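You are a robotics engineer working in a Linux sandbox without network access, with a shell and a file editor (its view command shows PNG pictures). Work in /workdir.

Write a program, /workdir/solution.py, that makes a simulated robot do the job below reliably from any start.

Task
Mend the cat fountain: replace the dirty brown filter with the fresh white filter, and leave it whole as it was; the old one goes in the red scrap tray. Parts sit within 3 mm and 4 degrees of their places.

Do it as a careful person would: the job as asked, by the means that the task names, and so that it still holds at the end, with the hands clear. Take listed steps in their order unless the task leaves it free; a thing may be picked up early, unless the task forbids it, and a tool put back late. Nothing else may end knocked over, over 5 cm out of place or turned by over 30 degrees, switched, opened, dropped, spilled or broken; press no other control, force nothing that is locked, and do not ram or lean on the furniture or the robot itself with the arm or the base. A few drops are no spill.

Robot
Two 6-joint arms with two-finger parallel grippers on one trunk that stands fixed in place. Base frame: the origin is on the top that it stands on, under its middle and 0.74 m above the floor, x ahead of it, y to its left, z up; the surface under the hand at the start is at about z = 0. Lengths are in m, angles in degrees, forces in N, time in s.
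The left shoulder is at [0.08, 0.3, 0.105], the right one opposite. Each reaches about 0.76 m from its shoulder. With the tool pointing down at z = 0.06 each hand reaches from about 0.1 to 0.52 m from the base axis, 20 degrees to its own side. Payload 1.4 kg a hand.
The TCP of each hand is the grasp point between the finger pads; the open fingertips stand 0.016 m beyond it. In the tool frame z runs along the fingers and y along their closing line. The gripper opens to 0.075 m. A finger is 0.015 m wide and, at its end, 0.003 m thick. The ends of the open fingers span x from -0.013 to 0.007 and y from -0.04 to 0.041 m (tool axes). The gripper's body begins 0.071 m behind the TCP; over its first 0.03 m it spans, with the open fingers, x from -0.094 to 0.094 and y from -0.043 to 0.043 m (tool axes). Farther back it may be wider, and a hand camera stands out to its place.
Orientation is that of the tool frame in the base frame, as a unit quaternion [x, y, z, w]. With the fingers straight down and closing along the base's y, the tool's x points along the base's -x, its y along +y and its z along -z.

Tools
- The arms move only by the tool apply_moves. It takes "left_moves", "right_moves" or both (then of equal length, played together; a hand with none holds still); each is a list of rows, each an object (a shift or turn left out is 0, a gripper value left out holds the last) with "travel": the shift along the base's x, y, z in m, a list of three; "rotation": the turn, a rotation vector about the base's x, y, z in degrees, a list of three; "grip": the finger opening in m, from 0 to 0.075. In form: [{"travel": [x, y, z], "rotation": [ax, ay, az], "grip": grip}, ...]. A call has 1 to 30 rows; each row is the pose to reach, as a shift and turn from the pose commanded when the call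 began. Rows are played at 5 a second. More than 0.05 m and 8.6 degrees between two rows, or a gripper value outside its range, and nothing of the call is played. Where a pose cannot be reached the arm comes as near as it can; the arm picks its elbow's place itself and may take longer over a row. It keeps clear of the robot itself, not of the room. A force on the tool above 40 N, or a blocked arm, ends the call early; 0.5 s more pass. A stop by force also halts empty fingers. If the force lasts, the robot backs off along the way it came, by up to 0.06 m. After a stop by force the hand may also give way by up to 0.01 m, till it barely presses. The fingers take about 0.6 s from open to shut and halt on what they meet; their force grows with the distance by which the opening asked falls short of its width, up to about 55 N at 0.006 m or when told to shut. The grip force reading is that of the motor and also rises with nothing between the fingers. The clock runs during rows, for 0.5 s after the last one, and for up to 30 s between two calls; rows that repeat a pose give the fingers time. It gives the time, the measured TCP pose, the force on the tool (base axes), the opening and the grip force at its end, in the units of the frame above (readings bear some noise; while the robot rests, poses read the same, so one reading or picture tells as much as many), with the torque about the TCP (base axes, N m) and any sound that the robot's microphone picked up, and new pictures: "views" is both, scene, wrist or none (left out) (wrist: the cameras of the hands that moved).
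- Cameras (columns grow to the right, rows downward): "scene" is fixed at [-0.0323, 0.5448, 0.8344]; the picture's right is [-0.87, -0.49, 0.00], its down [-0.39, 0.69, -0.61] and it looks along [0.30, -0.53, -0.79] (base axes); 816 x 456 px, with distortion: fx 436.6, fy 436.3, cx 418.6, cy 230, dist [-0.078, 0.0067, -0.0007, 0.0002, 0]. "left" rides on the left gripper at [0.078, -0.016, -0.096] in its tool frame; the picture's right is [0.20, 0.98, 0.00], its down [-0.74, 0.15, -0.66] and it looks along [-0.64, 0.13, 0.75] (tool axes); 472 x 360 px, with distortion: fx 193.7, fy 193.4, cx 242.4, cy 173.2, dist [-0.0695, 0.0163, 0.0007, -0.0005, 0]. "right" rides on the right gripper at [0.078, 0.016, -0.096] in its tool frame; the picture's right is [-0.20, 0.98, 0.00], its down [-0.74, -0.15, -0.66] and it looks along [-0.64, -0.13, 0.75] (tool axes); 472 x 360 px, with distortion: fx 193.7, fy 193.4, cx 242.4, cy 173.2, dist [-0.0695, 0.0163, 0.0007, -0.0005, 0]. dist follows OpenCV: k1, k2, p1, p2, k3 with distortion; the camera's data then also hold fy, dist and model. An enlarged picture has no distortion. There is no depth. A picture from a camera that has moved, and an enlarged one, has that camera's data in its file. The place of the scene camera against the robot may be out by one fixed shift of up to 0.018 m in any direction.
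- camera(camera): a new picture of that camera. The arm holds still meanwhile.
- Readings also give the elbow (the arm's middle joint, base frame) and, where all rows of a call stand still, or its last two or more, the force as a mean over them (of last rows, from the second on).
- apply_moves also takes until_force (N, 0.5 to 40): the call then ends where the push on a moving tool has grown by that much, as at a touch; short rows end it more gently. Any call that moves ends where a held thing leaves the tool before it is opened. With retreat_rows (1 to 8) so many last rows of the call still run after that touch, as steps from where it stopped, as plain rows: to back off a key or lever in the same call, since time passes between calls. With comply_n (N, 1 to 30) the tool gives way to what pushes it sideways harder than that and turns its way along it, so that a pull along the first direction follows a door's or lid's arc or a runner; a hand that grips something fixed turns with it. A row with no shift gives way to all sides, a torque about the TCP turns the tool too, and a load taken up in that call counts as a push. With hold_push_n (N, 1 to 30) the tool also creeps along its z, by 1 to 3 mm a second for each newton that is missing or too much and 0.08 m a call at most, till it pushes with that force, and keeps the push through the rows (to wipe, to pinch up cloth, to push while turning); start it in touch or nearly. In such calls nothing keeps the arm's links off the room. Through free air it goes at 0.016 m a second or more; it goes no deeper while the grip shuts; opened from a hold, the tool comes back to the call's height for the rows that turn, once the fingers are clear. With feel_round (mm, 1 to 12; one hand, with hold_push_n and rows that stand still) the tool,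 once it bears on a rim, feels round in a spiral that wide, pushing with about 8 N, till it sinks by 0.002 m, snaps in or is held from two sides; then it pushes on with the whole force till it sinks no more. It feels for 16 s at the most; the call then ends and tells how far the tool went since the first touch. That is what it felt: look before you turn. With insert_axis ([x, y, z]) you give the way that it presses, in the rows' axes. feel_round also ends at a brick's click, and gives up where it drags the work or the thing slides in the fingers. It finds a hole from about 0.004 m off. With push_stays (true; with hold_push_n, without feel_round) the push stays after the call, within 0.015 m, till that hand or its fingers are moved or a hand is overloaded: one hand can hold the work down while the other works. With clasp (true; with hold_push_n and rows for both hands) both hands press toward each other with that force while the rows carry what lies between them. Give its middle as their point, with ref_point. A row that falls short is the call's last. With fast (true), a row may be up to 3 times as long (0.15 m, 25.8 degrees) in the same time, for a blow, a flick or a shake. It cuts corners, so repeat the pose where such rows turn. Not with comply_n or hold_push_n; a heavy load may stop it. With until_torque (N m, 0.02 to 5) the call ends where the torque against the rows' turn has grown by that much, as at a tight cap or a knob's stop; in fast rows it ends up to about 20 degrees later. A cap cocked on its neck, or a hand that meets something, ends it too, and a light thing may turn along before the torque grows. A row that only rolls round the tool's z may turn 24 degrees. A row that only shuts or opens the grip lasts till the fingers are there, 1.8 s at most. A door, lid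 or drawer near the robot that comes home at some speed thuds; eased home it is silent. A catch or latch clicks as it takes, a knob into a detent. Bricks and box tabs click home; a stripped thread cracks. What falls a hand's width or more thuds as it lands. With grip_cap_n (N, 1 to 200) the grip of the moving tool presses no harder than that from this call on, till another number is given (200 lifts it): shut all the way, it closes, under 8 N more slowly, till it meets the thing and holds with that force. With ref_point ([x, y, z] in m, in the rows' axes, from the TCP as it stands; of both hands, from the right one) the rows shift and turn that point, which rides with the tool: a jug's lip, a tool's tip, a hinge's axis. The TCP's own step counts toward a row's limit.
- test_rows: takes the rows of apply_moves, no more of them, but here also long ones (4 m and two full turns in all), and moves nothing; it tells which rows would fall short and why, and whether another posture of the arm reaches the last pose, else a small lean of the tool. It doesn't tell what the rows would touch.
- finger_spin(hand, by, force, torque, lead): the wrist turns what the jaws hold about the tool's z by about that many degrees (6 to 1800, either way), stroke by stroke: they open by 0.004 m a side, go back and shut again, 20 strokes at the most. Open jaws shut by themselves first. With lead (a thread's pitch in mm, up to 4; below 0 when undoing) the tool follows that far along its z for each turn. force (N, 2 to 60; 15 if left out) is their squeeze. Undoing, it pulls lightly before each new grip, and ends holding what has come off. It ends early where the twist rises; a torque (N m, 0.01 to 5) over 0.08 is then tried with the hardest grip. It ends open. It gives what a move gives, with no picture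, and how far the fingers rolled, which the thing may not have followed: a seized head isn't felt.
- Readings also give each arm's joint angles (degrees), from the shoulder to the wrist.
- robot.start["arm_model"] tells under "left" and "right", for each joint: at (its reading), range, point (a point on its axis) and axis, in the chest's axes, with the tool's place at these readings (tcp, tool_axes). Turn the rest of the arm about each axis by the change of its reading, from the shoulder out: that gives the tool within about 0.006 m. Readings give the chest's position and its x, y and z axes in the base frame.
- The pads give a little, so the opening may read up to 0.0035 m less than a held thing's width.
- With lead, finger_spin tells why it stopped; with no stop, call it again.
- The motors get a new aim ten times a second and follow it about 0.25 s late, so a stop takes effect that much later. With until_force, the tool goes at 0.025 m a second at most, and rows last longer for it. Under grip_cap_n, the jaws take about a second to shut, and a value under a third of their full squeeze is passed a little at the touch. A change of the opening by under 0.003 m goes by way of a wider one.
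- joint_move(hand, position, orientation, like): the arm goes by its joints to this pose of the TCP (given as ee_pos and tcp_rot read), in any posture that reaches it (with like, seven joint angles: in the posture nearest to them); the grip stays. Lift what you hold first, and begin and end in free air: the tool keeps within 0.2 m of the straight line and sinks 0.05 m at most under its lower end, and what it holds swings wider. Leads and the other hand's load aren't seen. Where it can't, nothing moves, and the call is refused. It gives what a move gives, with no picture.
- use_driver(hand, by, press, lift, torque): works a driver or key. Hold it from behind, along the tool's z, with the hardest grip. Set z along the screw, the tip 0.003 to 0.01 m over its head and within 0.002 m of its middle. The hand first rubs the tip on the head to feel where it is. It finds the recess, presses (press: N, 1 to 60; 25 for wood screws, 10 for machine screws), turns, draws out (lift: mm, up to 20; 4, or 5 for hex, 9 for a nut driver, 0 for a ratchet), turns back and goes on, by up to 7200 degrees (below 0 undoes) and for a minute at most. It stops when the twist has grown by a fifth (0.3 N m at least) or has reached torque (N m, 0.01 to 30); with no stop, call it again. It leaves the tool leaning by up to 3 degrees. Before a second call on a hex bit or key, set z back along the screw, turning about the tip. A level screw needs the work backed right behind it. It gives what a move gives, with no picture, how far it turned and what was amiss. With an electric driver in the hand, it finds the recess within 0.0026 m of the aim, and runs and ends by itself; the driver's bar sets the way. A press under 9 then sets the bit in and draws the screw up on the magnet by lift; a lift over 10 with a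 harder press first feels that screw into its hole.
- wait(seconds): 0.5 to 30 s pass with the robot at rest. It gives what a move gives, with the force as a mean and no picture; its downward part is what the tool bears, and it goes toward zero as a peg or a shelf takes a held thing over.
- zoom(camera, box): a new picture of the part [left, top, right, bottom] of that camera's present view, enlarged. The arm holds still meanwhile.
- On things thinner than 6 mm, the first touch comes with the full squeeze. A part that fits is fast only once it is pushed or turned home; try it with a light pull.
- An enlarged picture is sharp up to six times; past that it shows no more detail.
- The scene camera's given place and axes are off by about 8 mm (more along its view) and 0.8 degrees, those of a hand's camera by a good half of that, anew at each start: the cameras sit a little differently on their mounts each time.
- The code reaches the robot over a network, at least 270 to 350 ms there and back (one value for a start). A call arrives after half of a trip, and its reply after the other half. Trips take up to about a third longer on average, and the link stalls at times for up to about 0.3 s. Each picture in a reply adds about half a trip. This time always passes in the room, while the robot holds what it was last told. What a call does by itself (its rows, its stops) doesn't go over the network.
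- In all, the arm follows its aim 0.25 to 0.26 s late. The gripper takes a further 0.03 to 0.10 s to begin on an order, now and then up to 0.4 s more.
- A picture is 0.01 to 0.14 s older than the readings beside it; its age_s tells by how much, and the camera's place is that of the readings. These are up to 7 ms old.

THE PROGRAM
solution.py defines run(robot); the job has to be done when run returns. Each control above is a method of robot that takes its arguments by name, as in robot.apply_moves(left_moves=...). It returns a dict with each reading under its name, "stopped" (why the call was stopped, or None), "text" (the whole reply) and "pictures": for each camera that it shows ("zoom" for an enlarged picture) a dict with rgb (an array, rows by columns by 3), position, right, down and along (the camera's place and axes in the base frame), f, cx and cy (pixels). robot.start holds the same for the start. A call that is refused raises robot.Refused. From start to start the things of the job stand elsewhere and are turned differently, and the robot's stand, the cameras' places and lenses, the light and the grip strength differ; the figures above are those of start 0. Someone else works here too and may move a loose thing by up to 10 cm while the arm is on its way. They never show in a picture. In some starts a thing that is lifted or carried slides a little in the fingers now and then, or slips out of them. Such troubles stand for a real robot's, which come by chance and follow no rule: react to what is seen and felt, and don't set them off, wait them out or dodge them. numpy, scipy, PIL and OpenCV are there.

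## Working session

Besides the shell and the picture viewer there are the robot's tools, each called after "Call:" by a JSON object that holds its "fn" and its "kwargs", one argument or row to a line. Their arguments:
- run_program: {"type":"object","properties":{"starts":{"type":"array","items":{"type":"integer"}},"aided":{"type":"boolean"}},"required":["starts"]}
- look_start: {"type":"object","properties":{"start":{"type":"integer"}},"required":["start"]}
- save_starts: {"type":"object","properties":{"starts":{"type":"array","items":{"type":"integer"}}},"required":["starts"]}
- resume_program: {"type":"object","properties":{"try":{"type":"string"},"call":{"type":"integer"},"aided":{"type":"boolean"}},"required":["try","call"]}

Start 0 reads:
time_s: 0.0
left_ee_pos: [0.397, 0.2948, 0.1154]
left_tcp_rot: [-0.002, 1.0, -0.005, -0.006]
left_ft_force: [0.1, -0.8, -0.3]
left_torque: [-0.01, 0.0, -0.03]
left_gripper_width: 0.075
left_grasp_force: 0.0
left_joint angles: [0.5, 25.2, 0.0, 76.1, 79.5, 89.4, 0.7]
left_elbow: [0.1929, 0.2976, 0.3437]
right_ee_pos: [0.3984, -0.2946, 0.1225]
right_tcp_rot: [0.003, 1.0, 0.006, -0.009]
right_ft_force: [0.2, 0.6, 0.4]
right_torque: [0.04, -0.02, 0.0]
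right_gripper_width: 0.075
right_grasp_force: 0.0
right_joint angles: [0.5, 25.8, 0.0, 73.5, 81.6, 89.3, 0.9]
right_elbow: [0.1928, -0.2986, 0.3434]
chest position: [0.0, -0.0001, 0.1051]
chest axes: [[1.0, 0.0, 0.0], [0.0, 1.0, 0.0], [0.0, 0.0, 1.0]]
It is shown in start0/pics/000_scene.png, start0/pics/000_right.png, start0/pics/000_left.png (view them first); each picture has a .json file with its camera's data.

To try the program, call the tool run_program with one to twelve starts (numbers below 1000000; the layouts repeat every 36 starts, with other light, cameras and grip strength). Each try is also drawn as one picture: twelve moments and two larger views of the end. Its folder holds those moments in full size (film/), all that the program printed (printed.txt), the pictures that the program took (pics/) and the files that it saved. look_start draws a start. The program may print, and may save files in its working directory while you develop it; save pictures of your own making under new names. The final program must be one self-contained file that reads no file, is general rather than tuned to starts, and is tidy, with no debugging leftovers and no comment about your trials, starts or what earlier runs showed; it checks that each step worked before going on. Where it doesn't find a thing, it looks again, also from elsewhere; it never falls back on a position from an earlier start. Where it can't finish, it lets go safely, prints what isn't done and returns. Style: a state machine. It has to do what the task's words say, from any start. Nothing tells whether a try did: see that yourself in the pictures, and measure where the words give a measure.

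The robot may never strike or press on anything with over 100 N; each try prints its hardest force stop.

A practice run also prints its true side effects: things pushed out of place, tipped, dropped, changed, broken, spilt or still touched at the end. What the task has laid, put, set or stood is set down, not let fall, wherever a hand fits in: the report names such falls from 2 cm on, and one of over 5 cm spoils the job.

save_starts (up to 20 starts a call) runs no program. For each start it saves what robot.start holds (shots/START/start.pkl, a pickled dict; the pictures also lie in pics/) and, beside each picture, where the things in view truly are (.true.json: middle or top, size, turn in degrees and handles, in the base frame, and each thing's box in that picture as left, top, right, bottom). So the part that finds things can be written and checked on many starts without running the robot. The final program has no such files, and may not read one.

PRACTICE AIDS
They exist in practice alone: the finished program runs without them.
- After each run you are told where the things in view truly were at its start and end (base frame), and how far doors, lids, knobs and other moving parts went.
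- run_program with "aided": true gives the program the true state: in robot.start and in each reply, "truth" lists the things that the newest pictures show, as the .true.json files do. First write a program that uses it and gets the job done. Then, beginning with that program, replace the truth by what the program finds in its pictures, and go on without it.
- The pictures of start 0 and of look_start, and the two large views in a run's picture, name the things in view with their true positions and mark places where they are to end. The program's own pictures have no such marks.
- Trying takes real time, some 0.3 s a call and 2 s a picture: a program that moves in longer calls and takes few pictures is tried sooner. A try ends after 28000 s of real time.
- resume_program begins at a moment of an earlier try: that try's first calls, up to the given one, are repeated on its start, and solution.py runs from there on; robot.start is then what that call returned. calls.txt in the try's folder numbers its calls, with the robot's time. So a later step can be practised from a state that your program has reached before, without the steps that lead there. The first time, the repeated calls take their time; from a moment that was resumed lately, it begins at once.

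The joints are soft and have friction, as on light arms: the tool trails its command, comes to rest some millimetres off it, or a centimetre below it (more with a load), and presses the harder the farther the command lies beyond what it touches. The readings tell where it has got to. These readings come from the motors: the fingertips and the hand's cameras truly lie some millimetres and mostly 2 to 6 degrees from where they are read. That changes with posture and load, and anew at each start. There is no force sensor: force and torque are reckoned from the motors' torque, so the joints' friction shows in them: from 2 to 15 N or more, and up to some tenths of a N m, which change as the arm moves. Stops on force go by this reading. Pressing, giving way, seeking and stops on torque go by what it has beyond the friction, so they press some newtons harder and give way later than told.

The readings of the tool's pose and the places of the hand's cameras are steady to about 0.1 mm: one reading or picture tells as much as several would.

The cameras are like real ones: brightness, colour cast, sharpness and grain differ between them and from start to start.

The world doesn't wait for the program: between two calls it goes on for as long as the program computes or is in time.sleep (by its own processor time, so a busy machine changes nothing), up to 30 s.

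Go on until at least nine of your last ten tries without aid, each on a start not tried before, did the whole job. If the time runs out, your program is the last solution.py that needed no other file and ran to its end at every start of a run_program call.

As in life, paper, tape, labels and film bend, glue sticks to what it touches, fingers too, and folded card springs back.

```bash
cd /workdir; ls -laR . | head -50; cat start0/pics/*.json
```

```text
.:
total 16
drwxr-xr-x  4 agent agent 4096 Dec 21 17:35 .
drwxr-xr-x 22 root  root  4096 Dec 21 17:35 ..
drwxr-xr-x  2 agent agent 4096 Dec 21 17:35 pics
drwxr-xr-x  3 agent agent 4096 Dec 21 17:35 start0

./pics:
total 8
drwxr-xr-x 2 agent agent 4096 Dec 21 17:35 .
drwxr-xr-x 4 agent agent 4096 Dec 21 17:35 ..

./start0:
total 12
drwxr-xr-x 3 agent agent 4096 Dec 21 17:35 .
drwxr-xr-x 4 agent agent 4096 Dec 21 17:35 ..
drwxr-xr-x 2 agent agent 4096 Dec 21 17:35 pics

./start0/pics:
total 912
drwxr-xr-x 2 agent agent   4096 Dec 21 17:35 .
drwxr-xr-x 3 agent agent   4096 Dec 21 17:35 ..
-rw-r--r-- 1 agent agent    274 Jan  1  1970 000_left.json
-rw-r--r-- 1 agent agent 200209 Jan  1  1970 000_left.png
-rw-r--r-- 1 agent agent    279 Jan  1  1970 000_right.json
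-rw-r--r-- 1 agent agent 212481 Jan  1  1970 000_right.png
-rw-r--r-- 1 agent agent    277 Jan  1  1970 000_scene.json
-rw-r--r-- 1 agent agent 495807 Jan  1  1970 000_scene.png
{"position": [0.32, 0.28, 0.2121], "right": [-0.2066, 0.9784, -0.0073], "down": [0.7474, 0.1626, 0.6442], "along": [0.6315, 0.1276, -0.7648], "f": 193.7, "cx": 242.4, "cy": 173.2, "fy": 193.4, "dist": [-0.0695, 0.0163, 0.0007, -0.0005, 0], "model": "radial", "age_s": 0.086}{"position": [0.3219, -0.2798, 0.2211], "right": [0.2108, 0.9775, 0.0074], "down": [0.7492, -0.1664, 0.6411], "along": [0.6278, -0.1296, -0.7674], "f": 193.7, "cx": 242.4, "cy": 173.2, "fy": 193.4, "dist": [-0.0695, 0.0163, 0.0007, -0.0005, 0], "model": "radial", "age_s": 0.104}{"position": [-0.0323, 0.5448, 0.8344], "right": [-0.8689, -0.495, 0.0], "down": [-0.3909, 0.6861, -0.6135], "along": [0.3037, -0.5331, -0.7897], "f": 436.6, "cx": 418.6, "cy": 230.0, "fy": 436.3, "dist": [-0.078, 0.0067, -0.0007, 0.0002, 0], "model": "radial", "age_s": 0.092}
```

View /workdir/start0/pics/000_scene.png

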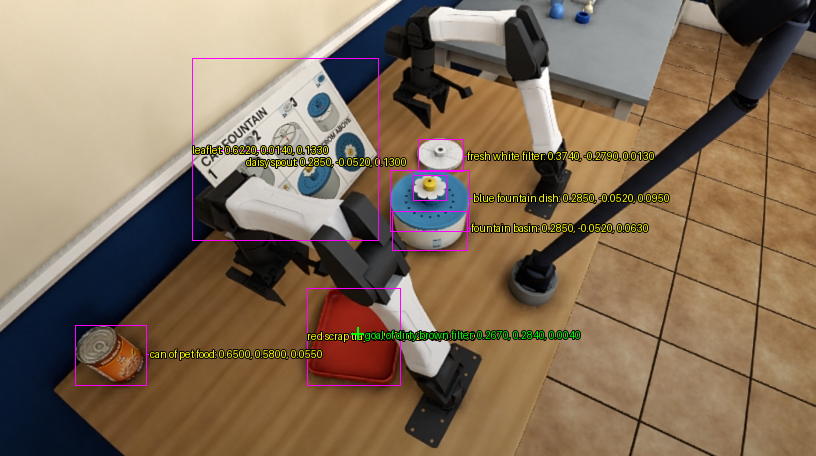

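View /workdir/start0/pics/000_right.png

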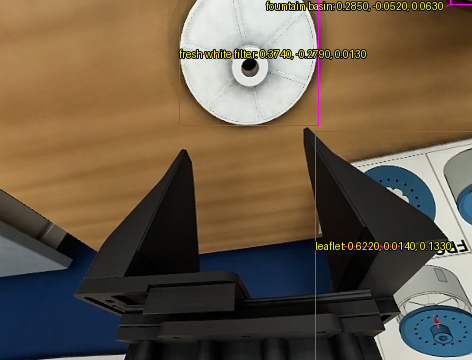

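View /workdir/start0/pics/000_left.png

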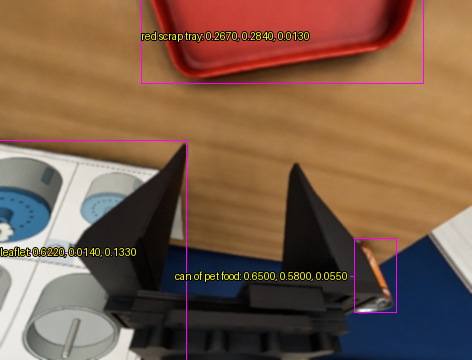

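Call:
{"fn": "save_starts", "kwargs": {
  "starts": [0,1,2,3,4,5,6,7,8,9,10,11,12,13,14,15,16,17,18,19]
}}

```text
shots/0: start.pkl, pics/000_scene.true.json, pics/000_right.true.json, pics/000_left.true.json
shots/1: start.pkl, pics/000_scene.true.json, pics/000_right.true.json, pics/000_left.true.json
shots/2: start.pkl, pics/000_scene.true.json, pics/000_right.true.json, pics/000_left.true.json
shots/3: start.pkl, pics/000_scene.true.json, pics/000_right.true.json, pics/000_left.true.json
shots/4: start.pkl, pics/000_scene.true.json, pics/000_right.true.json, pics/000_left.true.json
shots/5: start.pkl, pics/000_scene.true.json, pics/000_right.true.json, pics/000_left.true.json
shots/6: start.pkl, pics/000_scene.true.json, pics/000_right.true.json, pics/000_left.true.json
shots/7: start.pkl, pics/000_scene.true.json, pics/000_right.true.json, pics/000_left.true.json
shots/8: start.pkl, pics/000_scene.true.json, pics/000_right.true.json, pics/000_left.true.json
shots/9: start.pkl, pics/000_scene.true.json, pics/000_right.true.json, pics/000_left.true.json
shots/10: start.pkl, pics/000_scene.true.json, pics/000_right.true.json, pics/000_left.true.json
shots/11: start.pkl, pics/000_scene.true.json, pics/000_right.true.json, pics/000_left.true.json
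shots/12: start.pkl, pics/000_scene.true.json, pics/000_right.true.json, pics/000_left.true.json
shots/13: start.pkl, pics/000_scene.true.json, pics/000_right.true.json, pics/000_left.true.json
shots/14: start.pkl, pics/000_scene.true.json, pics/000_right.true.json, pics/000_left.true.json
shots/15: start.pkl, pics/000_scene.true.json, pics/000_right.true.json, pics/000_left.true.json
shots/16: start.pkl, pics/000_scene.true.json, pics/000_right.true.json, pics/000_left.true.json
start 17: the simulator could not run this start; take another
shots/18: start.pkl, pics/000_scene.true.json, pics/000_right.true.json, pics/000_left.true.json
shots/19: start.pkl, pics/000_scene.true.json, pics/000_right.true.json, pics/000_left.true.json
```

Call:
{"fn": "look_start", "kwargs": {
  "start": 1
}}

```text
time_s: 0.0
left_ee_pos: [0.3982, 0.2932, 0.1146]
left_tcp_rot: [-0.003, 1.0, -0.007, -0.005]
left_ft_force: [0.0, -1.0, -0.2]
left_torque: [0.02, 0.0, 0.02]
left_gripper_width: 0.075
left_grasp_force: 0.1
left_joint angles: [0.6, 25.3, 0.0, 76.0, 79.3, 89.2, 0.9]
left_elbow: [0.1914, 0.2998, 0.3432]
right_ee_pos: [0.3977, -0.2938, 0.1218]
right_tcp_rot: [0.003, 1.0, 0.006, -0.011]
right_ft_force: [0.8, 0.3, -0.4]
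right_torque: [-0.02, -0.01, 0.0]
right_gripper_width: 0.0748
right_grasp_force: 0.1
right_joint angles: [0.6, 25.9, 0.0, 73.6, 81.7, 89.3, 0.8]
right_elbow: [0.1925, -0.2969, 0.341]
chest position: [0.0001, -0.0, 0.1051]
chest axes: [[1.0, 0.0, 0.0], [0.0, 1.0, 0.0], [0.0, 0.0, 1.0]]
pictures: runs/002_start1/pics/000_scene.png, runs/002_start1/pics/000_right.png, runs/002_start1/pics/000_left.png
```

```bash
cd /workdir; cat shots/0/pics/000_scene.true.json; echo; cat shots/1/pics/000_scene.true.json; echo; ls shots/0 shots/0/pics; python3 -c "
import pickle
d=pickle.load(open('shots/0/start.pkl','rb'))
for k,v in d.items():
    if k=='pictures':
        for c,p in v.items(): print(c,{a:(b if a!='rgb' else b.shape) for a,b in p.items()})
    else: print(k,v)
"; nproc; free -g; python3 -c "import cv2,scipy,numpy;print(cv2.__version__,scipy.__version__,numpy.__version__)"; pip list 2>/dev/null
```

```text
{"time_s": 0.0, "things": [{"name": "fountain basin", "centre": [0.285, -0.052, 0.063], "size": [0.18, 0.18, 0.125], "yaw": -140.0, "tilt": 0, "foot_top_z": [0.0, 0.125], "box": [392, 211, 467, 250]}, {"name": "fresh white filter", "centre": [0.374, -0.279, 0.013], "size": [0.126, 0.126, 0.026], "yaw": -178.0, "tilt": 0, "foot_top_z": [0.0, 0.026], "box": [418, 139, 463, 171]}, {"name": "blue fountain dish", "centre": [0.285, -0.052, 0.095], "size": [0.182, 0.182, 0.029], "yaw": -140.0, "tilt": 0, "foot_top_z": [0.08, 0.109], "box": [390, 170, 469, 231]}, {"name": "daisy spout", "centre": [0.285, -0.052, 0.13], "size": [0.07, 0.07, 0.036], "yaw": -140.0, "tilt": 0, "foot_top_z": [0.112, 0.148], "box": [413, 175, 446, 200]}, {"name": "scrap tray", "top": [0.267, 0.284, 0.004], "size": [0.184, 0.164], "yaw": -68.0}, {"name": "red scrap tray", "centre": [0.267, 0.284, 0.013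], "size": [0.19, 0.17, 0.025], "yaw": -68.0, "tilt": 0, "foot_top_z": [0.0, 0.025], "box": [307, 288, 400, 385]}, {"name": "leaflet", "centre": [0.622, 0.014, 0.133], "size": [0.42, 0.193, 0.265], "yaw": -88.0, "tilt": 0, "foot_top_z": [0.0, 0.265], "box": [192, 58, 378, 240]}, {"name": "can of pet food", "centre": [0.65, 0.58, 0.055], "size": [0.075, 0.075, 0.11], "yaw": -82.0, "tilt": 0, "foot_top_z": [0.0, 0.11], "box": [75, 325, 146, 385]}]}
{"time_s": 0.0, "things": [{"name": "fountain basin", "centre": [0.306, -0.006, 0.063], "size": [0.18, 0.18, 0.125], "yaw": -64.0, "tilt": 0, "foot_top_z": [0.0, 0.125], "box": [377, 247, 465, 280]}, {"name": "fresh white filter", "centre": [0.26, -0.307, 0.013], "size": [0.126, 0.126, 0.026], "yaw": 177.0, "tilt": 0, "foot_top_z": [0.0, 0.026], "box": [543, 241, 606, 307]}, {"name": "blue fountain dish", "centre": [0.306, -0.006, 0.095], "size": [0.182, 0.182, 0.029], "yaw": -64.0, "tilt": 0, "foot_top_z": [0.08, 0.109], "box": [370, 173, 473, 271]}, {"name": "daisy spout", "centre": [0.306, -0.006, 0.13], "size": [0.07, 0.07, 0.036], "yaw": -64.0, "tilt": 0, "foot_top_z": [0.112, 0.148], "box": [400, 193, 442, 233]}, {"name": "scrap tray", "top": [0.326, 0.287, 0.004], "size": [0.184, 0.164], "yaw": -93.0}, {"name": "red scrap tray", "centre": [0.326, 0.287, 0.013], "size": [0.19, 0.17, 0.025], "yaw": -93.0, "tilt": 0, "foot_top_z": [0.0, 0.025], "box": [220, 166, 326, 260]}, {"name": "leaflet", "centre": [0.634, 0.024, 0.133], "size": [0.42, 0.193, 0.265], "yaw": -90.0, "tilt": 0, "foot_top_z": [0.0, 0.265], "box": [307, -13, 548, 139]}, {"name": "can of pet food", "centre": [0.65, 0.58, 0.055], "size": [0.075, 0.075, 0.11], "yaw": -82.0, "tilt": 0, "foot_top_z": [0.0, 0.11], "box": [132, 18, 189, 81]}]}
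shots/0:
pics
start.pkl

shots/0/pics:
000_left.json
000_left.png
000_left.true.json
000_right.json
000_right.png
000_right.true.json
000_scene.json
000_scene.png
000_scene.true.json
stopped None
text time_s: 0.0
left_ee_pos: [0.397, 0.2948, 0.1154]
left_tcp_rot: [-0.002, 1.0, -0.005, -0.006]
left_ft_force: [0.1, -0.8, -0.3]
left_torque: [-0.01, 0.0, -0.03]
left_gripper_width: 0.075
left_grasp_force: 0.0
left_joint angles: [0.5, 25.2, 0.0, 76.1, 79.5, 89.4, 0.7]
left_elbow: [0.1929, 0.2976, 0.3437]
right_ee_pos: [0.3984, -0.2946, 0.1225]
right_tcp_rot: [0.003, 1.0, 0.006, -0.009]
right_ft_force: [0.2, 0.6, 0.4]
right_torque: [0.04, -0.02, 0.0]
right_gripper_width: 0.075
right_grasp_force: 0.0
right_joint angles: [0.5, 25.8, 0.0, 73.5, 81.6, 89.3, 0.9]
right_elbow: [0.1928, -0.2986, 0.3434]
chest position: [0.0, -0.0001, 0.1051]
chest axes: [[1.0, 0.0, 0.0], [0.0, 1.0, 0.0], [0.0, 0.0, 1.0]]
time_s 0.0
left_ee_pos [0.397, 0.2948, 0.1154]
left_tcp_rot [-0.002, 1.0, -0.005, -0.006]
left_ft_force [0.1, -0.8, -0.3]
left_torque [-0.01, 0.0, -0.03]
left_gripper_width 0.075
left_grasp_force 0.0
left_joint angles [0.5, 25.2, 0.0, 76.1, 79.5, 89.4, 0.7]
left_elbow [0.1929, 0.2976, 0.3437]
right_ee_pos [0.3984, -0.2946, 0.1225]
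right_tcp_rot [0.003, 1.0, 0.006, -0.009]
right_ft_force [0.2, 0.6, 0.4]
right_torque [0.04, -0.02, 0.0]
right_gripper_width 0.075
right_grasp_force 0.0
right_joint angles [0.5, 25.8, 0.0, 73.5, 81.6, 89.3, 0.9]
right_elbow [0.1928, -0.2986, 0.3434]
chest position [0.0, -0.0001, 0.1051]
chest axes [[1.0, 0.0, 0.0], [0.0, 1.0, 0.0], [0.0, 0.0, 1.0]]
scene {'position': array([-0.0323,  0.5448,  0.8344]), 'right': array([-0.8689, -0.495 ,  0.    ]), 'down': array([-0.3909,  0.6861, -0.6135]), 'along': array([ 0.3037, -0.5331, -0.7897]), 'f': 436.6, 'cx': 418.6, 'cy': 230.0, 'fy': 436.3, 'dist': array([-0.078 ,  0.0067, -0.0007,  0.0002,  0.    ]), 'model': 'radial', 'age_s': 0.092, 'rgb': (456, 816, 3)}
right {'position': array([ 0.3219, -0.2798,  0.2211]), 'right': array([0.2108, 0.9775, 0.0074]), 'down': array([ 0.7492, -0.1664,  0.6411]), 'along': array([ 0.6278, -0.1296, -0.7674]), 'f': 193.7, 'cx': 242.4, 'cy': 173.2, 'fy': 193.4, 'dist': array([-0.0695,  0.0163,  0.0007, -0.0005,  0.    ]), 'model': 'radial', 'age_s': 0.104, 'rgb': (360, 472, 3)}
left {'position': array([0.32  , 0.28  , 0.2121]), 'right': array([-0.2066,  0.9784, -0.0073]), 'down': array([0.7474, 0.1626, 0.6442]), 'along': array([ 0.6315,  0.1276, -0.7648]), 'f': 193.7, 'cx': 242.4, 'cy': 173.2, 'fy': 193.4, 'dist': array([-0.0695,  0.0163,  0.0007, -0.0005,  0.    ]), 'model': 'radial', 'age_s': 0.086, 'rgb': (360, 472, 3)}
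arm_model {'left': {'at': [0.49, 25.19, 0.0, 76.08, 79.46, 89.39, 0.71], 'range': [[-148.0, 173.0], [-88.0, 118.0], [0.0, 0.0], [2.0, 175.0], [-88.0, 88.0], [2.0, 178.0], [-118.0, 118.0]], 'point': [[0.06, 0.3, -0.0409], [0.08, 0.2998, 0.0], [0.08, 0.2998, 0.0], [0.1924, 0.2988, 0.2389], [0.4443, 0.2967, 0.2499], [0.4829, 0.2964, 0.1754], [0.443, 0.2963, 0.1406]], 'axis': [[0.0, 0.0, -1.0], [0.0086, 1.0, 0.0], [0.0, 0.0, 0.0], [0.0086, 1.0, 0.0], [0.0086, 1.0, 0.0], [0.9999, -0.0086, -0.0127], [0.0128, 0.0105, 0.9999]], 'slides': [False, False, False, False, False, False, False], 'tcp': [0.3973, 0.2948, 0.0102], 'tool_axes': [[-0.9999, -0.0038, 0.0128], [-0.004, 0.9999, -0.0104], [-0.0128, -0.0105, -0.9999]]}, 'right': {'at': [0.46, 25.82, 0.0, 73.52, 81.62, 89.33, 0.89], 'range': [[-148.0, 173.0], [-88.0, 118.0], [0.0, 0.0], [2.0, 175.0], [-88.0, 88.0], [2.0, 178.0], [-118.0, 118.0]], 'point': [[0.06, -0.3, -0.0409], [0.08, -0.2998, 0.0], [0.08, -0.2998, 0.0], [0.195, -0.2989, 0.2377], [0.4465, -0.2969, 0.2571], [0.4847, -0.2966, 0.1824], [0.4446, -0.2965, 0.1478]], 'axis': [[0.0, 0.0, 1.0], [-0.008, 1.0, 0.0], [0.0, 0.0, 0.0], [-0.008, 1.0, 0.0], [-0.008, 1.0, 0.0], [-0.9998, -0.008, 0.0169], [-0.017, 0.0116, -0.9998]], 'slides': [False, False, False, False, False, False, False], 'tcp': [0.3984, -0.2947, 0.0176], 'tool_axes': [[-0.9998, 0.0076, 0.017], [0.0078, 0.9999, 0.0114], [-0.017, 0.0116, -0.9998]]}}
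2
               total        used        free      shared  buff/cache   available
Mem:               3           0           3           0           0           3
Swap:              0           0           0
4.12.0 1.16.1 2.3.5
```

View /workdir/runs/002_start1/pics/000_scene.png

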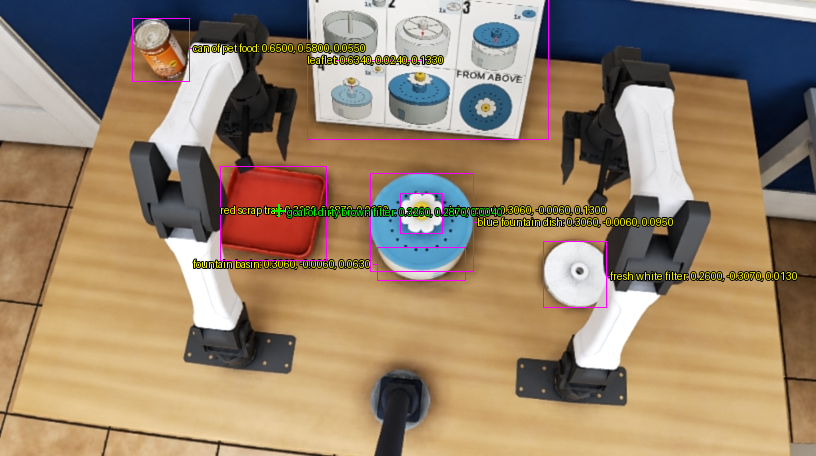

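Call:
{"fn": "save_starts", "kwargs": {
  "starts": [20,21,22,23,24,25,26,27,28,29,30,31,32,33,34,35]
}}

```text
shots/20: start.pkl, pics/000_scene.true.json, pics/000_right.true.json, pics/000_left.true.json
shots/21: start.pkl, pics/000_scene.true.json, pics/000_right.true.json, pics/000_left.true.json
shots/22: start.pkl, pics/000_scene.true.json, pics/000_right.true.json, pics/000_left.true.json
shots/23: start.pkl, pics/000_scene.true.json, pics/000_right.true.json, pics/000_left.true.json
shots/24: start.pkl, pics/000_scene.true.json, pics/000_right.true.json, pics/000_left.true.json
shots/25: start.pkl, pics/000_scene.true.json, pics/000_right.true.json, pics/000_left.true.json
shots/26: start.pkl, pics/000_scene.true.json, pics/000_right.true.json, pics/000_left.true.json
shots/27: start.pkl, pics/000_scene.true.json, pics/000_right.true.json, pics/000_left.true.json
shots/28: start.pkl, pics/000_scene.true.json, pics/000_right.true.json, pics/000_left.true.json
shots/29: start.pkl, pics/000_scene.true.json, pics/000_right.true.json, pics/000_left.true.json
shots/30: start.pkl, pics/000_scene.true.json, pics/000_right.true.json, pics/000_left.true.json
shots/31: start.pkl, pics/000_scene.true.json, pics/000_right.true.json, pics/000_left.true.json
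shots/32: start.pkl, pics/000_scene.true.json, pics/000_right.true.json, pics/000_left.true.json
shots/33: start.pkl, pics/000_scene.true.json, pics/000_right.true.json, pics/000_left.true.json
shots/34: start.pkl, pics/000_scene.true.json, pics/000_right.true.json, pics/000_left.true.json
shots/35: start.pkl, pics/000_scene.true.json, pics/000_right.true.json, pics/000_left.true.json
```

```bash
cd /workdir; mkdir -p dev; cat > dev/mont.py <<'E'
import pickle,glob,json,numpy as np,cv2,os
ss=sorted(int(os.path.basename(p)) for p in glob.glob('shots/*'))
ims=[]
for s in ss:
    d=pickle.load(open(f'shots/{s}/start.pkl','rb'))
    p=d['pictures']['scene']
    t=json.load(open(f'shots/{s}/pics/000_scene.true.json'))['things']
    print(s,p['position'],p['along'],p['f'],p['rgb'].shape,d['pictures']['left']['f'],d['pictures']['left']['rgb'].shape)
    for x in t:
        if x['name'] in('scrap tray',): continue
        print('     ',x['name'],x.get('centre'),x['size'],x['yaw'])
    im=cv2.resize(p['rgb'][:,:,::-1],(612,342),interpolation=cv2.INTER_AREA).copy()
    cv2.putText(im,str(s),(5,25),0,0.9,(0,255,0),2)
    ims.append(im)
while len(ims)%12: ims.append(np.zeros_like(ims[0]))
for k in range(len(ims)//12):
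    cv2.imwrite(f'dev/m{k}.jpg',np.vstack([np.hstack(ims[k*12+r*3:k*12+r*3+3]) for r in range(4)]),[1,92])
E
python3 dev/mont.py > dev/list.txt; grep -v '^ ' dev/list.txt; for n in basin fresh dish daisy 'red scrap' leaflet; do echo; grep "$n" dev/list.txt | awk '{$1=$1};1' | sed 's/^[a-z ]*//' | tr '\n' ';' ; done; grep '^ ' dev/list.txt | grep -v -e basin -e fresh -e dish -e daisy -e scrap -e leaflet | sort | uniq -c
```

```text
0 [-0.0323  0.5448  0.8344] [ 0.3037 -0.5331 -0.7897] 436.6 (456, 816, 3) 193.7 (360, 472, 3)
1 [-0.0369 -0.0251  1.0007] [ 0.3316  0.0307 -0.9429] 553.7 (456, 816, 3) 193.7 (360, 472, 3)
2 [-0.7023 -1.3872  1.4504] [ 0.4561  0.6582 -0.5989] 587.2 (456, 816, 3) 193.7 (360, 472, 3)
3 [-0.4927 -0.7594  1.3459] [ 0.4894  0.4846 -0.725 ] 587.2 (456, 816, 3) 193.7 (360, 472, 3)
4 [-0.2981  0.5648  0.6803] [ 0.5569 -0.5495 -0.6228] 510.8 (456, 816, 3) 193.7 (360, 472, 3)
5 [-0.1825  0.4826  0.7337] [ 0.4127 -0.6372 -0.6509] 587.2 (456, 816, 3) 193.7 (360, 472, 3)
6 [-0.9785  1.2037  1.4693] [ 0.5421 -0.5573 -0.629 ] 587.2 (456, 816, 3) 193.7 (360, 472, 3)
7 [-0.3892  1.0779  1.2611] [ 0.3641 -0.6226 -0.6927] 587.2 (456, 816, 3) 193.7 (360, 472, 3)
8 [ 0.0527 -0.4059  1.0181] [ 0.1688  0.2942 -0.9407] 471.4 (456, 816, 3) 193.7 (360, 472, 3)
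9 [-1.0005  1.2628  1.2757] [ 0.5778 -0.6097 -0.5426] 587.2 (456, 816, 3) 193.7 (360, 472, 3)
10 [-0.3464  1.0212  1.3807] [ 0.3122 -0.5642 -0.7643] 587.2 (456, 816, 3) 193.7 (360, 472, 3)
11 [-0.5106  0.9871  1.2321] [ 0.4666 -0.5869 -0.6618] 587.2 (456, 816, 3) 193.7 (360, 472, 3)
12 [-0.3196 -0.4074  0.7277] [ 0.5017  0.5684 -0.6522] 584.5 (456, 816, 3) 193.7 (360, 472, 3)
13 [-0.7035  0.9682  1.0221] [ 0.5804 -0.5945 -0.5565] 587.2 (456, 816, 3) 193.7 (360, 472, 3)
14 [-0.5145  0.7532  0.7735] [ 0.6344 -0.5805 -0.5105] 587.2 (456, 816, 3) 193.7 (360, 472, 3)
15 [-0.2473  0.6253  1.0606] [ 0.3795 -0.509  -0.7726] 587.2 (456, 816, 3) 193.7 (360, 472, 3)
16 [-0.5025  0.8808  1.2616] [ 0.4653 -0.5479 -0.6952] 587.2 (456, 816, 3) 193.7 (360, 472, 3)
18 [-0.586  -1.5454  1.3296] [ 0.4084  0.7313 -0.5463] 587.2 (456, 816, 3) 193.7 (360, 472, 3)
19 [-0.4149  1.0727  1.1627] [ 0.3901 -0.6563 -0.6459] 587.2 (456, 816, 3) 193.7 (360, 472, 3)
20 [-0.3032  0.5945  0.4362] [ 0.6507 -0.6753 -0.3472] 527.4 (456, 816, 3) 193.7 (360, 472, 3)
21 [-0.0242  0.5682  0.8652] [ 0.246  -0.5046 -0.8275] 439.0 (456, 816, 3) 193.7 (360, 472, 3)
22 [-0.1684  0.3498  1.3136] [ 0.334  -0.2222 -0.916 ] 587.2 (456, 816, 3) 193.7 (360, 472, 3)
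23 [-0.899   1.319   1.4193] [ 0.541  -0.5917 -0.5977] 587.2 (456, 816, 3) 193.7 (360, 472, 3)
24 [-0.2906  0.6688  1.1243] [ 0.3874 -0.4741 -0.7907] 587.2 (456, 816, 3) 193.7 (360, 472, 3)
25 [-0.176   0.6257  0.6143] [ 0.4404 -0.6907 -0.5736] 489.5 (456, 816, 3) 193.7 (360, 472, 3)
26 [-0.2238  0.6088  1.179 ] [ 0.3456 -0.4193 -0.8395] 587.2 (456, 816, 3) 193.7 (360, 472, 3)
27 [-0.9692 -1.2348  1.3521] [ 0.5815  0.5894 -0.5607] 587.2 (456, 816, 3) 193.7 (360, 472, 3)
28 [-0.1482 -0.5069  0.6984] [ 0.4703  0.6178 -0.6302] 587.2 (456, 816, 3) 193.7 (360, 472, 3)
29 [-0.1913 -0.4949  0.7388] [ 0.5235  0.5954 -0.6095] 587.2 (456, 816, 3) 193.7 (360, 472, 3)
30 [-0.2582 -0.3951  0.7121] [ 0.5788  0.516  -0.6315] 587.2 (456, 816, 3) 193.7 (360, 472, 3)
31 [-0.0844  0.0364  0.6067] [ 0.4767  0.2294 -0.8486] 378.4 (456, 816, 3) 193.7 (360, 472, 3)
32 [-0.0708 -0.8282  0.9603] [ 0.2241  0.7392 -0.6351] 587.2 (456, 816, 3) 193.7 (360, 472, 3)
33 [-0.4157  0.5539  1.0659] [ 0.4961 -0.4405 -0.7483] 587.2 (456, 816, 3) 193.7 (360, 472, 3)
34 [-0.5107 -0.7386  1.3993] [ 0.4752  0.4447 -0.7592] 587.2 (456, 816, 3) 193.7 (360, 472, 3)
35 [-0.4374  1.1207  1.1162] [ 0.4011 -0.676  -0.6182] 587.2 (456, 816, 3) 193.7 (360, 472, 3)

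[0.285, -0.052, 0.063] [0.18, 0.18, 0.125] -140.0;[0.306, -0.006, 0.063] [0.18, 0.18, 0.125] -64.0;[0.235, 0.0, 0.063] [0.18, 0.18, 0.125] -84.0;[0.298, 0.027, 0.063] [0.18, 0.18, 0.125] -97.0;[0.229, -0.016, 0.063] [0.18, 0.18, 0.125] -136.0;[0.255, -0.065, 0.063] [0.18, 0.18, 0.125] -85.0;[0.238, -0.059, 0.063] [0.18, 0.18, 0.125] -70.0;[0.231, -0.033, 0.063] [0.18, 0.18, 0.125] -84.0;[0.219, -0.166, 0.063] [0.18, 0.18, 0.125] -100.0;[0.28, -0.06, 0.063] [0.18, 0.18, 0.125] -46.0;[0.296, 0.016, 0.063] [0.18, 0.18, 0.125] -64.0;[0.267, -0.004, 0.063] [0.18, 0.18, 0.125] -71.0;[0.2, 0.092, 0.063] [0.18, 0.18, 0.125] -119.0;[0.341, 0.009, 0.063] [0.18, 0.18, 0.125] -59.0;[0.236, 0.003, 0.063] [0.18, 0.18, 0.125] -88.0;[0.269, -0.038, 0.063] [0.18, 0.18, 0.125] -103.0;[0.331, -0.052, 0.063] [0.18, 0.18, 0.125] -58.0;[0.299, 0.009, 0.063] [0.18, 0.18, 0.125] -99.0;[0.289, 0.001, 0.063] [0.18, 0.18, 0.125] -94.0;[0.318, -0.077, 0.063] [0.18, 0.18, 0.125] -107.0;[0.252, 0.017, 0.063] [0.18, 0.18, 0.125] -87.0;[0.236, 0.068, 0.063] [0.18, 0.18, 0.125] -148.0;[0.219, 0.027, 0.063] [0.18, 0.18, 0.125] -45.0;[0.232, 0.041, 0.063] [0.18, 0.18, 0.125] -84.0;[0.232, -0.036, 0.063] [0.18, 0.18, 0.125] -121.0;[0.264, 0.054, 0.063] [0.18, 0.18, 0.125] -95.0;[0.265, -0.041, 0.063] [0.18, 0.18, 0.125] -86.0;[0.245, 0.063, 0.063] [0.18, 0.18, 0.125] -82.0;[0.314, 0.013, 0.063] [0.18, 0.18, 0.125] -92.0;[0.271, 0.039, 0.063] [0.18, 0.18, 0.125] -77.0;[0.374, 0.211, 0.063] [0.18, 0.18, 0.125] -120.0;[0.356, 0.193, 0.063] [0.18, 0.18, 0.125] -84.0;[0.214, -0.001, 0.063] [0.18, 0.18, 0.125] -58.0;[0.33, -0.032, 0.063] [0.18, 0.18, 0.125] -145.0;[0.238, 0.007, 0.063] [0.18, 0.18, 0.125] -97.0;
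[0.374, -0.279, 0.013] [0.126, 0.126, 0.026] -178.0;[0.26, -0.307, 0.013] [0.126, 0.126, 0.026] 177.0;[0.397, -0.202, 0.013] [0.126, 0.126, 0.026] -127.0;[0.294, -0.253, 0.013] [0.126, 0.126, 0.026] -120.0;[0.261, -0.299, 0.013] [0.126, 0.126, 0.026] 50.0;[0.285, -0.424, 0.013] [0.126, 0.126, 0.026] 66.0;[0.28, -0.316, 0.013] [0.126, 0.126, 0.026] 145.0;[0.304, -0.261, 0.013] [0.126, 0.126, 0.026] 76.0;[0.245, -0.423, 0.013] [0.126, 0.126, 0.026] 38.0;[0.264, -0.339, 0.013] [0.126, 0.126, 0.026] 99.0;[0.27, -0.285, 0.013] [0.126, 0.126, 0.026] -35.0;[0.37, -0.262, 0.013] [0.126, 0.126, 0.026] 113.0;[0.168, -0.152, 0.013] [0.126, 0.126, 0.026] 149.0;[0.252, -0.223, 0.013] [0.126, 0.126, 0.026] -69.0;[0.295, -0.227, 0.013] [0.126, 0.126, 0.026] -171.0;[0.274, -0.277, 0.013] [0.126, 0.126, 0.026] -130.0;[0.363, -0.333, 0.013] [0.126, 0.126, 0.026] 158.0;[0.411, -0.217, 0.013] [0.126, 0.126, 0.026] -34.0;[0.238, -0.227, 0.013] [0.126, 0.126, 0.026] -124.0;[0.333, -0.327, 0.013] [0.126, 0.126, 0.026] -39.0;[0.325, -0.193, 0.013] [0.126, 0.126, 0.026] -173.0;[0.226, -0.159, 0.013] [0.126, 0.126, 0.026] -32.0;[0.27, -0.263, 0.013] [0.126, 0.126, 0.026] -12.0;[0.336, -0.231, 0.013] [0.126, 0.126, 0.026] -88.0;[0.233, -0.311, 0.013] [0.126, 0.126, 0.026] 73.0;[0.318, -0.22, 0.013] [0.126, 0.126, 0.026] -172.0;[0.303, -0.277, 0.013] [0.126, 0.126, 0.026] -112.0;[0.228, -0.143, 0.013] [0.126, 0.126, 0.026] -12.0;[0.439, -0.253, 0.013] [0.126, 0.126, 0.026] -3.0;[0.307, -0.196, 0.013] [0.126, 0.126, 0.026] 78.0;[0.208, 0.078, 0.013] [0.126, 0.126, 0.026] -139.0;[0.132, 0.12, 0.013] [0.126, 0.126, 0.026] -115.0;[0.226, -0.246, 0.013] [0.126, 0.126, 0.026] -114.0;[0.324, -0.276, 0.013] [0.126, 0.126, 0.026] 140.0;[0.241, -0.275, 0.013] [0.126, 0.126, 0.026] 66.0;
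[0.285, -0.052, 0.095] [0.182, 0.182, 0.029] -140.0;[0.306, -0.006, 0.095] [0.182, 0.182, 0.029] -64.0;[0.235, 0.0, 0.095] [0.182, 0.182, 0.029] -84.0;[0.298, 0.027, 0.095] [0.182, 0.182, 0.029] -97.0;[0.229, -0.016, 0.095] [0.182, 0.182, 0.029] -136.0;[0.255, -0.065, 0.095] [0.182, 0.182, 0.029] -85.0;[0.238, -0.059, 0.095] [0.182, 0.182, 0.029] -70.0;[0.231, -0.033, 0.095] [0.182, 0.182, 0.029] -84.0;[0.219, -0.166, 0.095] [0.182, 0.182, 0.029] -100.0;[0.28, -0.06, 0.095] [0.182, 0.182, 0.029] -46.0;[0.296, 0.016, 0.095] [0.182, 0.182, 0.029] -64.0;[0.267, -0.004, 0.095] [0.182, 0.182, 0.029] -71.0;[0.2, 0.092, 0.095] [0.182, 0.182, 0.029] -119.0;[0.341, 0.009, 0.095] [0.182, 0.182, 0.029] -59.0;[0.236, 0.003, 0.095] [0.182, 0.182, 0.029] -88.0;[0.269, -0.038, 0.095] [0.182, 0.182, 0.029] -103.0;[0.331, -0.052, 0.095] [0.182, 0.182, 0.029] -58.0;[0.299, 0.009, 0.095] [0.182, 0.182, 0.029] -99.0;[0.289, 0.001, 0.095] [0.182, 0.182, 0.029] -94.0;[0.318, -0.077, 0.095] [0.182, 0.182, 0.029] -107.0;[0.252, 0.017, 0.095] [0.182, 0.182, 0.029] -87.0;[0.236, 0.068, 0.095] [0.182, 0.182, 0.029] -148.0;[0.219, 0.027, 0.095] [0.182, 0.182, 0.029] -45.0;[0.232, 0.041, 0.095] [0.182, 0.182, 0.029] -84.0;[0.232, -0.036, 0.095] [0.182, 0.182, 0.029] -121.0;[0.264, 0.054, 0.095] [0.182, 0.182, 0.029] -95.0;[0.265, -0.041, 0.095] [0.182, 0.182, 0.029] -86.0;[0.245, 0.063, 0.095] [0.182, 0.182, 0.029] -82.0;[0.314, 0.013, 0.095] [0.182, 0.182, 0.029] -92.0;[0.271, 0.039, 0.095] [0.182, 0.182, 0.029] -77.0;[0.374, 0.211, 0.095] [0.182, 0.182, 0.029] -120.0;[0.356, 0.193, 0.095] [0.182, 0.182, 0.029] -84.0;[0.214, -0.001, 0.095] [0.182, 0.182, 0.029] -58.0;[0.33, -0.032, 0.095] [0.182, 0.182, 0.029] -145.0;[0.238, 0.007, 0.095] [0.182, 0.182, 0.029] -97.0;
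[0.285, -0.052, 0.13] [0.07, 0.07, 0.036] -140.0;[0.306, -0.006, 0.13] [0.07, 0.07, 0.036] -64.0;[0.235, 0.0, 0.13] [0.07, 0.07, 0.036] -84.0;[0.298, 0.027, 0.13] [0.07, 0.07, 0.036] -97.0;[0.229, -0.016, 0.13] [0.07, 0.07, 0.036] -136.0;[0.255, -0.065, 0.13] [0.07, 0.07, 0.036] -85.0;[0.238, -0.059, 0.13] [0.07, 0.07, 0.036] -70.0;[0.231, -0.033, 0.13] [0.07, 0.07, 0.036] -84.0;[0.219, -0.166, 0.13] [0.07, 0.07, 0.036] -100.0;[0.28, -0.06, 0.13] [0.07, 0.07, 0.036] -46.0;[0.296, 0.016, 0.13] [0.07, 0.07, 0.036] -64.0;[0.267, -0.004, 0.13] [0.07, 0.07, 0.036] -71.0;[0.2, 0.092, 0.13] [0.07, 0.07, 0.036] -119.0;[0.341, 0.009, 0.13] [0.07, 0.07, 0.036] -59.0;[0.236, 0.003, 0.13] [0.07, 0.07, 0.036] -88.0;[0.269, -0.038, 0.13] [0.07, 0.07, 0.036] -103.0;[0.331, -0.052, 0.13] [0.07, 0.07, 0.036] -58.0;[0.299, 0.009, 0.13] [0.07, 0.07, 0.036] -99.0;[0.289, 0.001, 0.13] [0.07, 0.07, 0.036] -94.0;[0.318, -0.077, 0.13] [0.07, 0.07, 0.036] -107.0;[0.252, 0.017, 0.13] [0.07, 0.07, 0.036] -87.0;[0.236, 0.068, 0.13] [0.07, 0.07, 0.036] -148.0;[0.219, 0.027, 0.13] [0.07, 0.07, 0.036] -45.0;[0.232, 0.041, 0.13] [0.07, 0.07, 0.036] -84.0;[0.232, -0.036, 0.13] [0.07, 0.07, 0.036] -121.0;[0.264, 0.054, 0.13] [0.07, 0.07, 0.036] -95.0;[0.265, -0.041, 0.13] [0.07, 0.07, 0.036] -86.0;[0.245, 0.063, 0.13] [0.07, 0.07, 0.036] -82.0;[0.314, 0.013, 0.13] [0.07, 0.07, 0.036] -92.0;[0.271, 0.039, 0.13] [0.07, 0.07, 0.036] -77.0;[0.374, 0.211, 0.13] [0.07, 0.07, 0.036] -120.0;[0.356, 0.193, 0.13] [0.07, 0.07, 0.036] -84.0;[0.214, -0.001, 0.13] [0.07, 0.07, 0.036] -58.0;[0.33, -0.032, 0.13] [0.07, 0.07, 0.036] -145.0;[0.238, 0.007, 0.13] [0.07, 0.07, 0.036] -97.0;
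[0.267, 0.284, 0.013] [0.19, 0.17, 0.025] -68.0;[0.326, 0.287, 0.013] [0.19, 0.17, 0.025] -93.0;[0.262, 0.26, 0.013] [0.19, 0.17, 0.025] -56.0;[0.365, 0.263, 0.013] [0.19, 0.17, 0.025] -95.0;[0.261, 0.296, 0.013] [0.19, 0.17, 0.025] -115.0;[0.296, 0.152, 0.013] [0.19, 0.17, 0.025] -95.0;[0.272, 0.274, 0.013] [0.19, 0.17, 0.025] -115.0;[0.294, 0.297, 0.013] [0.19, 0.17, 0.025] -120.0;[0.18, 0.071, 0.013] [0.19, 0.17, 0.025] -105.0;[0.265, 0.231, 0.013] [0.19, 0.17, 0.025] -86.0;[0.257, 0.345, 0.013] [0.19, 0.17, 0.025] -103.0;[0.34, 0.283, 0.013] [0.19, 0.17, 0.025] -90.0;[0.251, 0.393, 0.013] [0.19, 0.17, 0.025] -112.0;[0.275, 0.26, 0.013] [0.19, 0.17, 0.025] -102.0;[0.4, 0.265, 0.013] [0.19, 0.17, 0.025] -115.0;[0.295, 0.225, 0.013] [0.19, 0.17, 0.025] -85.0;[0.332, 0.231, 0.013] [0.19, 0.17, 0.025] -86.0;[0.268, 0.275, 0.013] [0.19, 0.17, 0.025] -107.0;[0.302, 0.226, 0.013] [0.19, 0.17, 0.025] -98.0;[0.329, 0.294, 0.013] [0.19, 0.17, 0.025] -90.0;[0.241, 0.334, 0.013] [0.19, 0.17, 0.025] -115.0;[0.373, 0.377, 0.013] [0.19, 0.17, 0.025] -86.0;[0.331, 0.285, 0.013] [0.19, 0.17, 0.025] -96.0;[0.259, 0.334, 0.013] [0.19, 0.17, 0.025] -113.0;[0.289, 0.228, 0.013] [0.19, 0.17, 0.025] -117.0;[0.235, 0.324, 0.013] [0.19, 0.17, 0.025] -71.0;[0.279, 0.246, 0.013] [0.19, 0.17, 0.025] -97.0;[0.283, 0.281, 0.013] [0.19, 0.17, 0.025] -87.0;[0.274, 0.334, 0.013] [0.19, 0.17, 0.025] -68.0;[0.26, 0.343, 0.013] [0.19, 0.17, 0.025] -126.0;[0.518, 0.462, 0.013] [0.19, 0.17, 0.025] -158.0;[0.237, 0.442, 0.013] [0.19, 0.17, 0.025] -100.0;[0.256, 0.264, 0.013] [0.19, 0.17, 0.025] -74.0;[0.297, 0.246, 0.013] [0.19, 0.17, 0.025] -103.0;[0.243, 0.252, 0.013] [0.19, 0.17, 0.025] -97.0;
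[0.622, 0.014, 0.133] [0.42, 0.193, 0.265] -88.0;[0.634, 0.024, 0.133] [0.42, 0.193, 0.265] -90.0;[0.609, 0.079, 0.133] [0.42, 0.193, 0.265] -90.0;[0.604, -0.009, 0.133] [0.42, 0.193, 0.265] -95.0;[0.523, -0.132, 0.133] [0.42, 0.193, 0.265] -86.0;[0.526, -0.139, 0.133] [0.42, 0.193, 0.265] -88.0;[0.552, 0.117, 0.133] [0.42, 0.193, 0.265] -80.0;[0.598, -0.006, 0.133] [0.42, 0.193, 0.265] -83.0;[0.582, -0.255, 0.133] [0.42, 0.193, 0.265] -96.0;[0.587, -0.052, 0.133] [0.42, 0.193, 0.265] -92.0;[0.579, -0.059, 0.133] [0.42, 0.193, 0.265] -88.0;[0.607, -0.102, 0.133] [0.42, 0.193, 0.265] -84.0;[0.535, 0.126, 0.133] [0.42, 0.193, 0.265] -93.0;[0.615, 0.083, 0.133] [0.42, 0.193, 0.265] -87.0;[0.523, -0.131, 0.133] [0.42, 0.193, 0.265] -83.0;[0.568, -0.066, 0.133] [0.42, 0.193, 0.265] -88.0;[0.592, -0.138, 0.133] [0.42, 0.193, 0.265] -85.0;[0.618, -0.11, 0.133] [0.42, 0.193, 0.265] -88.0;[0.519, 0.068, 0.133] [0.42, 0.193, 0.265] -90.0;[0.607, 0.063, 0.133] [0.42, 0.193, 0.265] -92.0;[0.554, -0.052, 0.133] [0.42, 0.193, 0.265] -94.0;[0.598, 0.085, 0.133] [0.42, 0.193, 0.265] -93.0;[0.556, 0.076, 0.133] [0.42, 0.193, 0.265] -87.0;[0.577, 0.019, 0.133] [0.42, 0.193, 0.265] -81.0;[0.482, -0.131, 0.133] [0.42, 0.193, 0.265] -94.0;[0.577, 0.176, 0.133] [0.42, 0.193, 0.265] -76.0;[0.596, -0.089, 0.133] [0.42, 0.193, 0.265] -99.0;[0.539, 0.157, 0.133] [0.42, 0.193, 0.265] -97.0;[0.582, 0.161, 0.133] [0.42, 0.193, 0.265] -105.0;[0.567, 0.108, 0.133] [0.42, 0.193, 0.265] -104.0;[0.677, 0.094, 0.133] [0.42, 0.193, 0.265] -148.0;[0.613, 0.109, 0.133] [0.42, 0.193, 0.265] -90.0;[0.564, -0.104, 0.133] [0.42, 0.193, 0.265] -72.0;[0.582, 0.052, 0.133] [0.42, 0.193, 0.265] -90.0;[0.527, 0.064, 0.133] [0.42, 0.193, 0.265] -98.0;      1       can of pet food [0.55, 0.58, 0.055] [0.075, 0.075, 0.11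] -82.0
      1       can of pet food [0.6, 0.53, 0.055] [0.075, 0.075, 0.11] -82.0
      2       can of pet food [0.6, 0.63, 0.055] [0.075, 0.075, 0.11] -82.0
      1       can of pet food [0.65, 0.38, 0.055] [0.075, 0.075, 0.11] -82.0
      2       can of pet food [0.65, 0.53, 0.055] [0.075, 0.075, 0.11] -82.0
     16       can of pet food [0.65, 0.58, 0.055] [0.075, 0.075, 0.11] -82.0
      5       can of pet food [0.65, 0.63, 0.055] [0.075, 0.075, 0.11] -82.0
```

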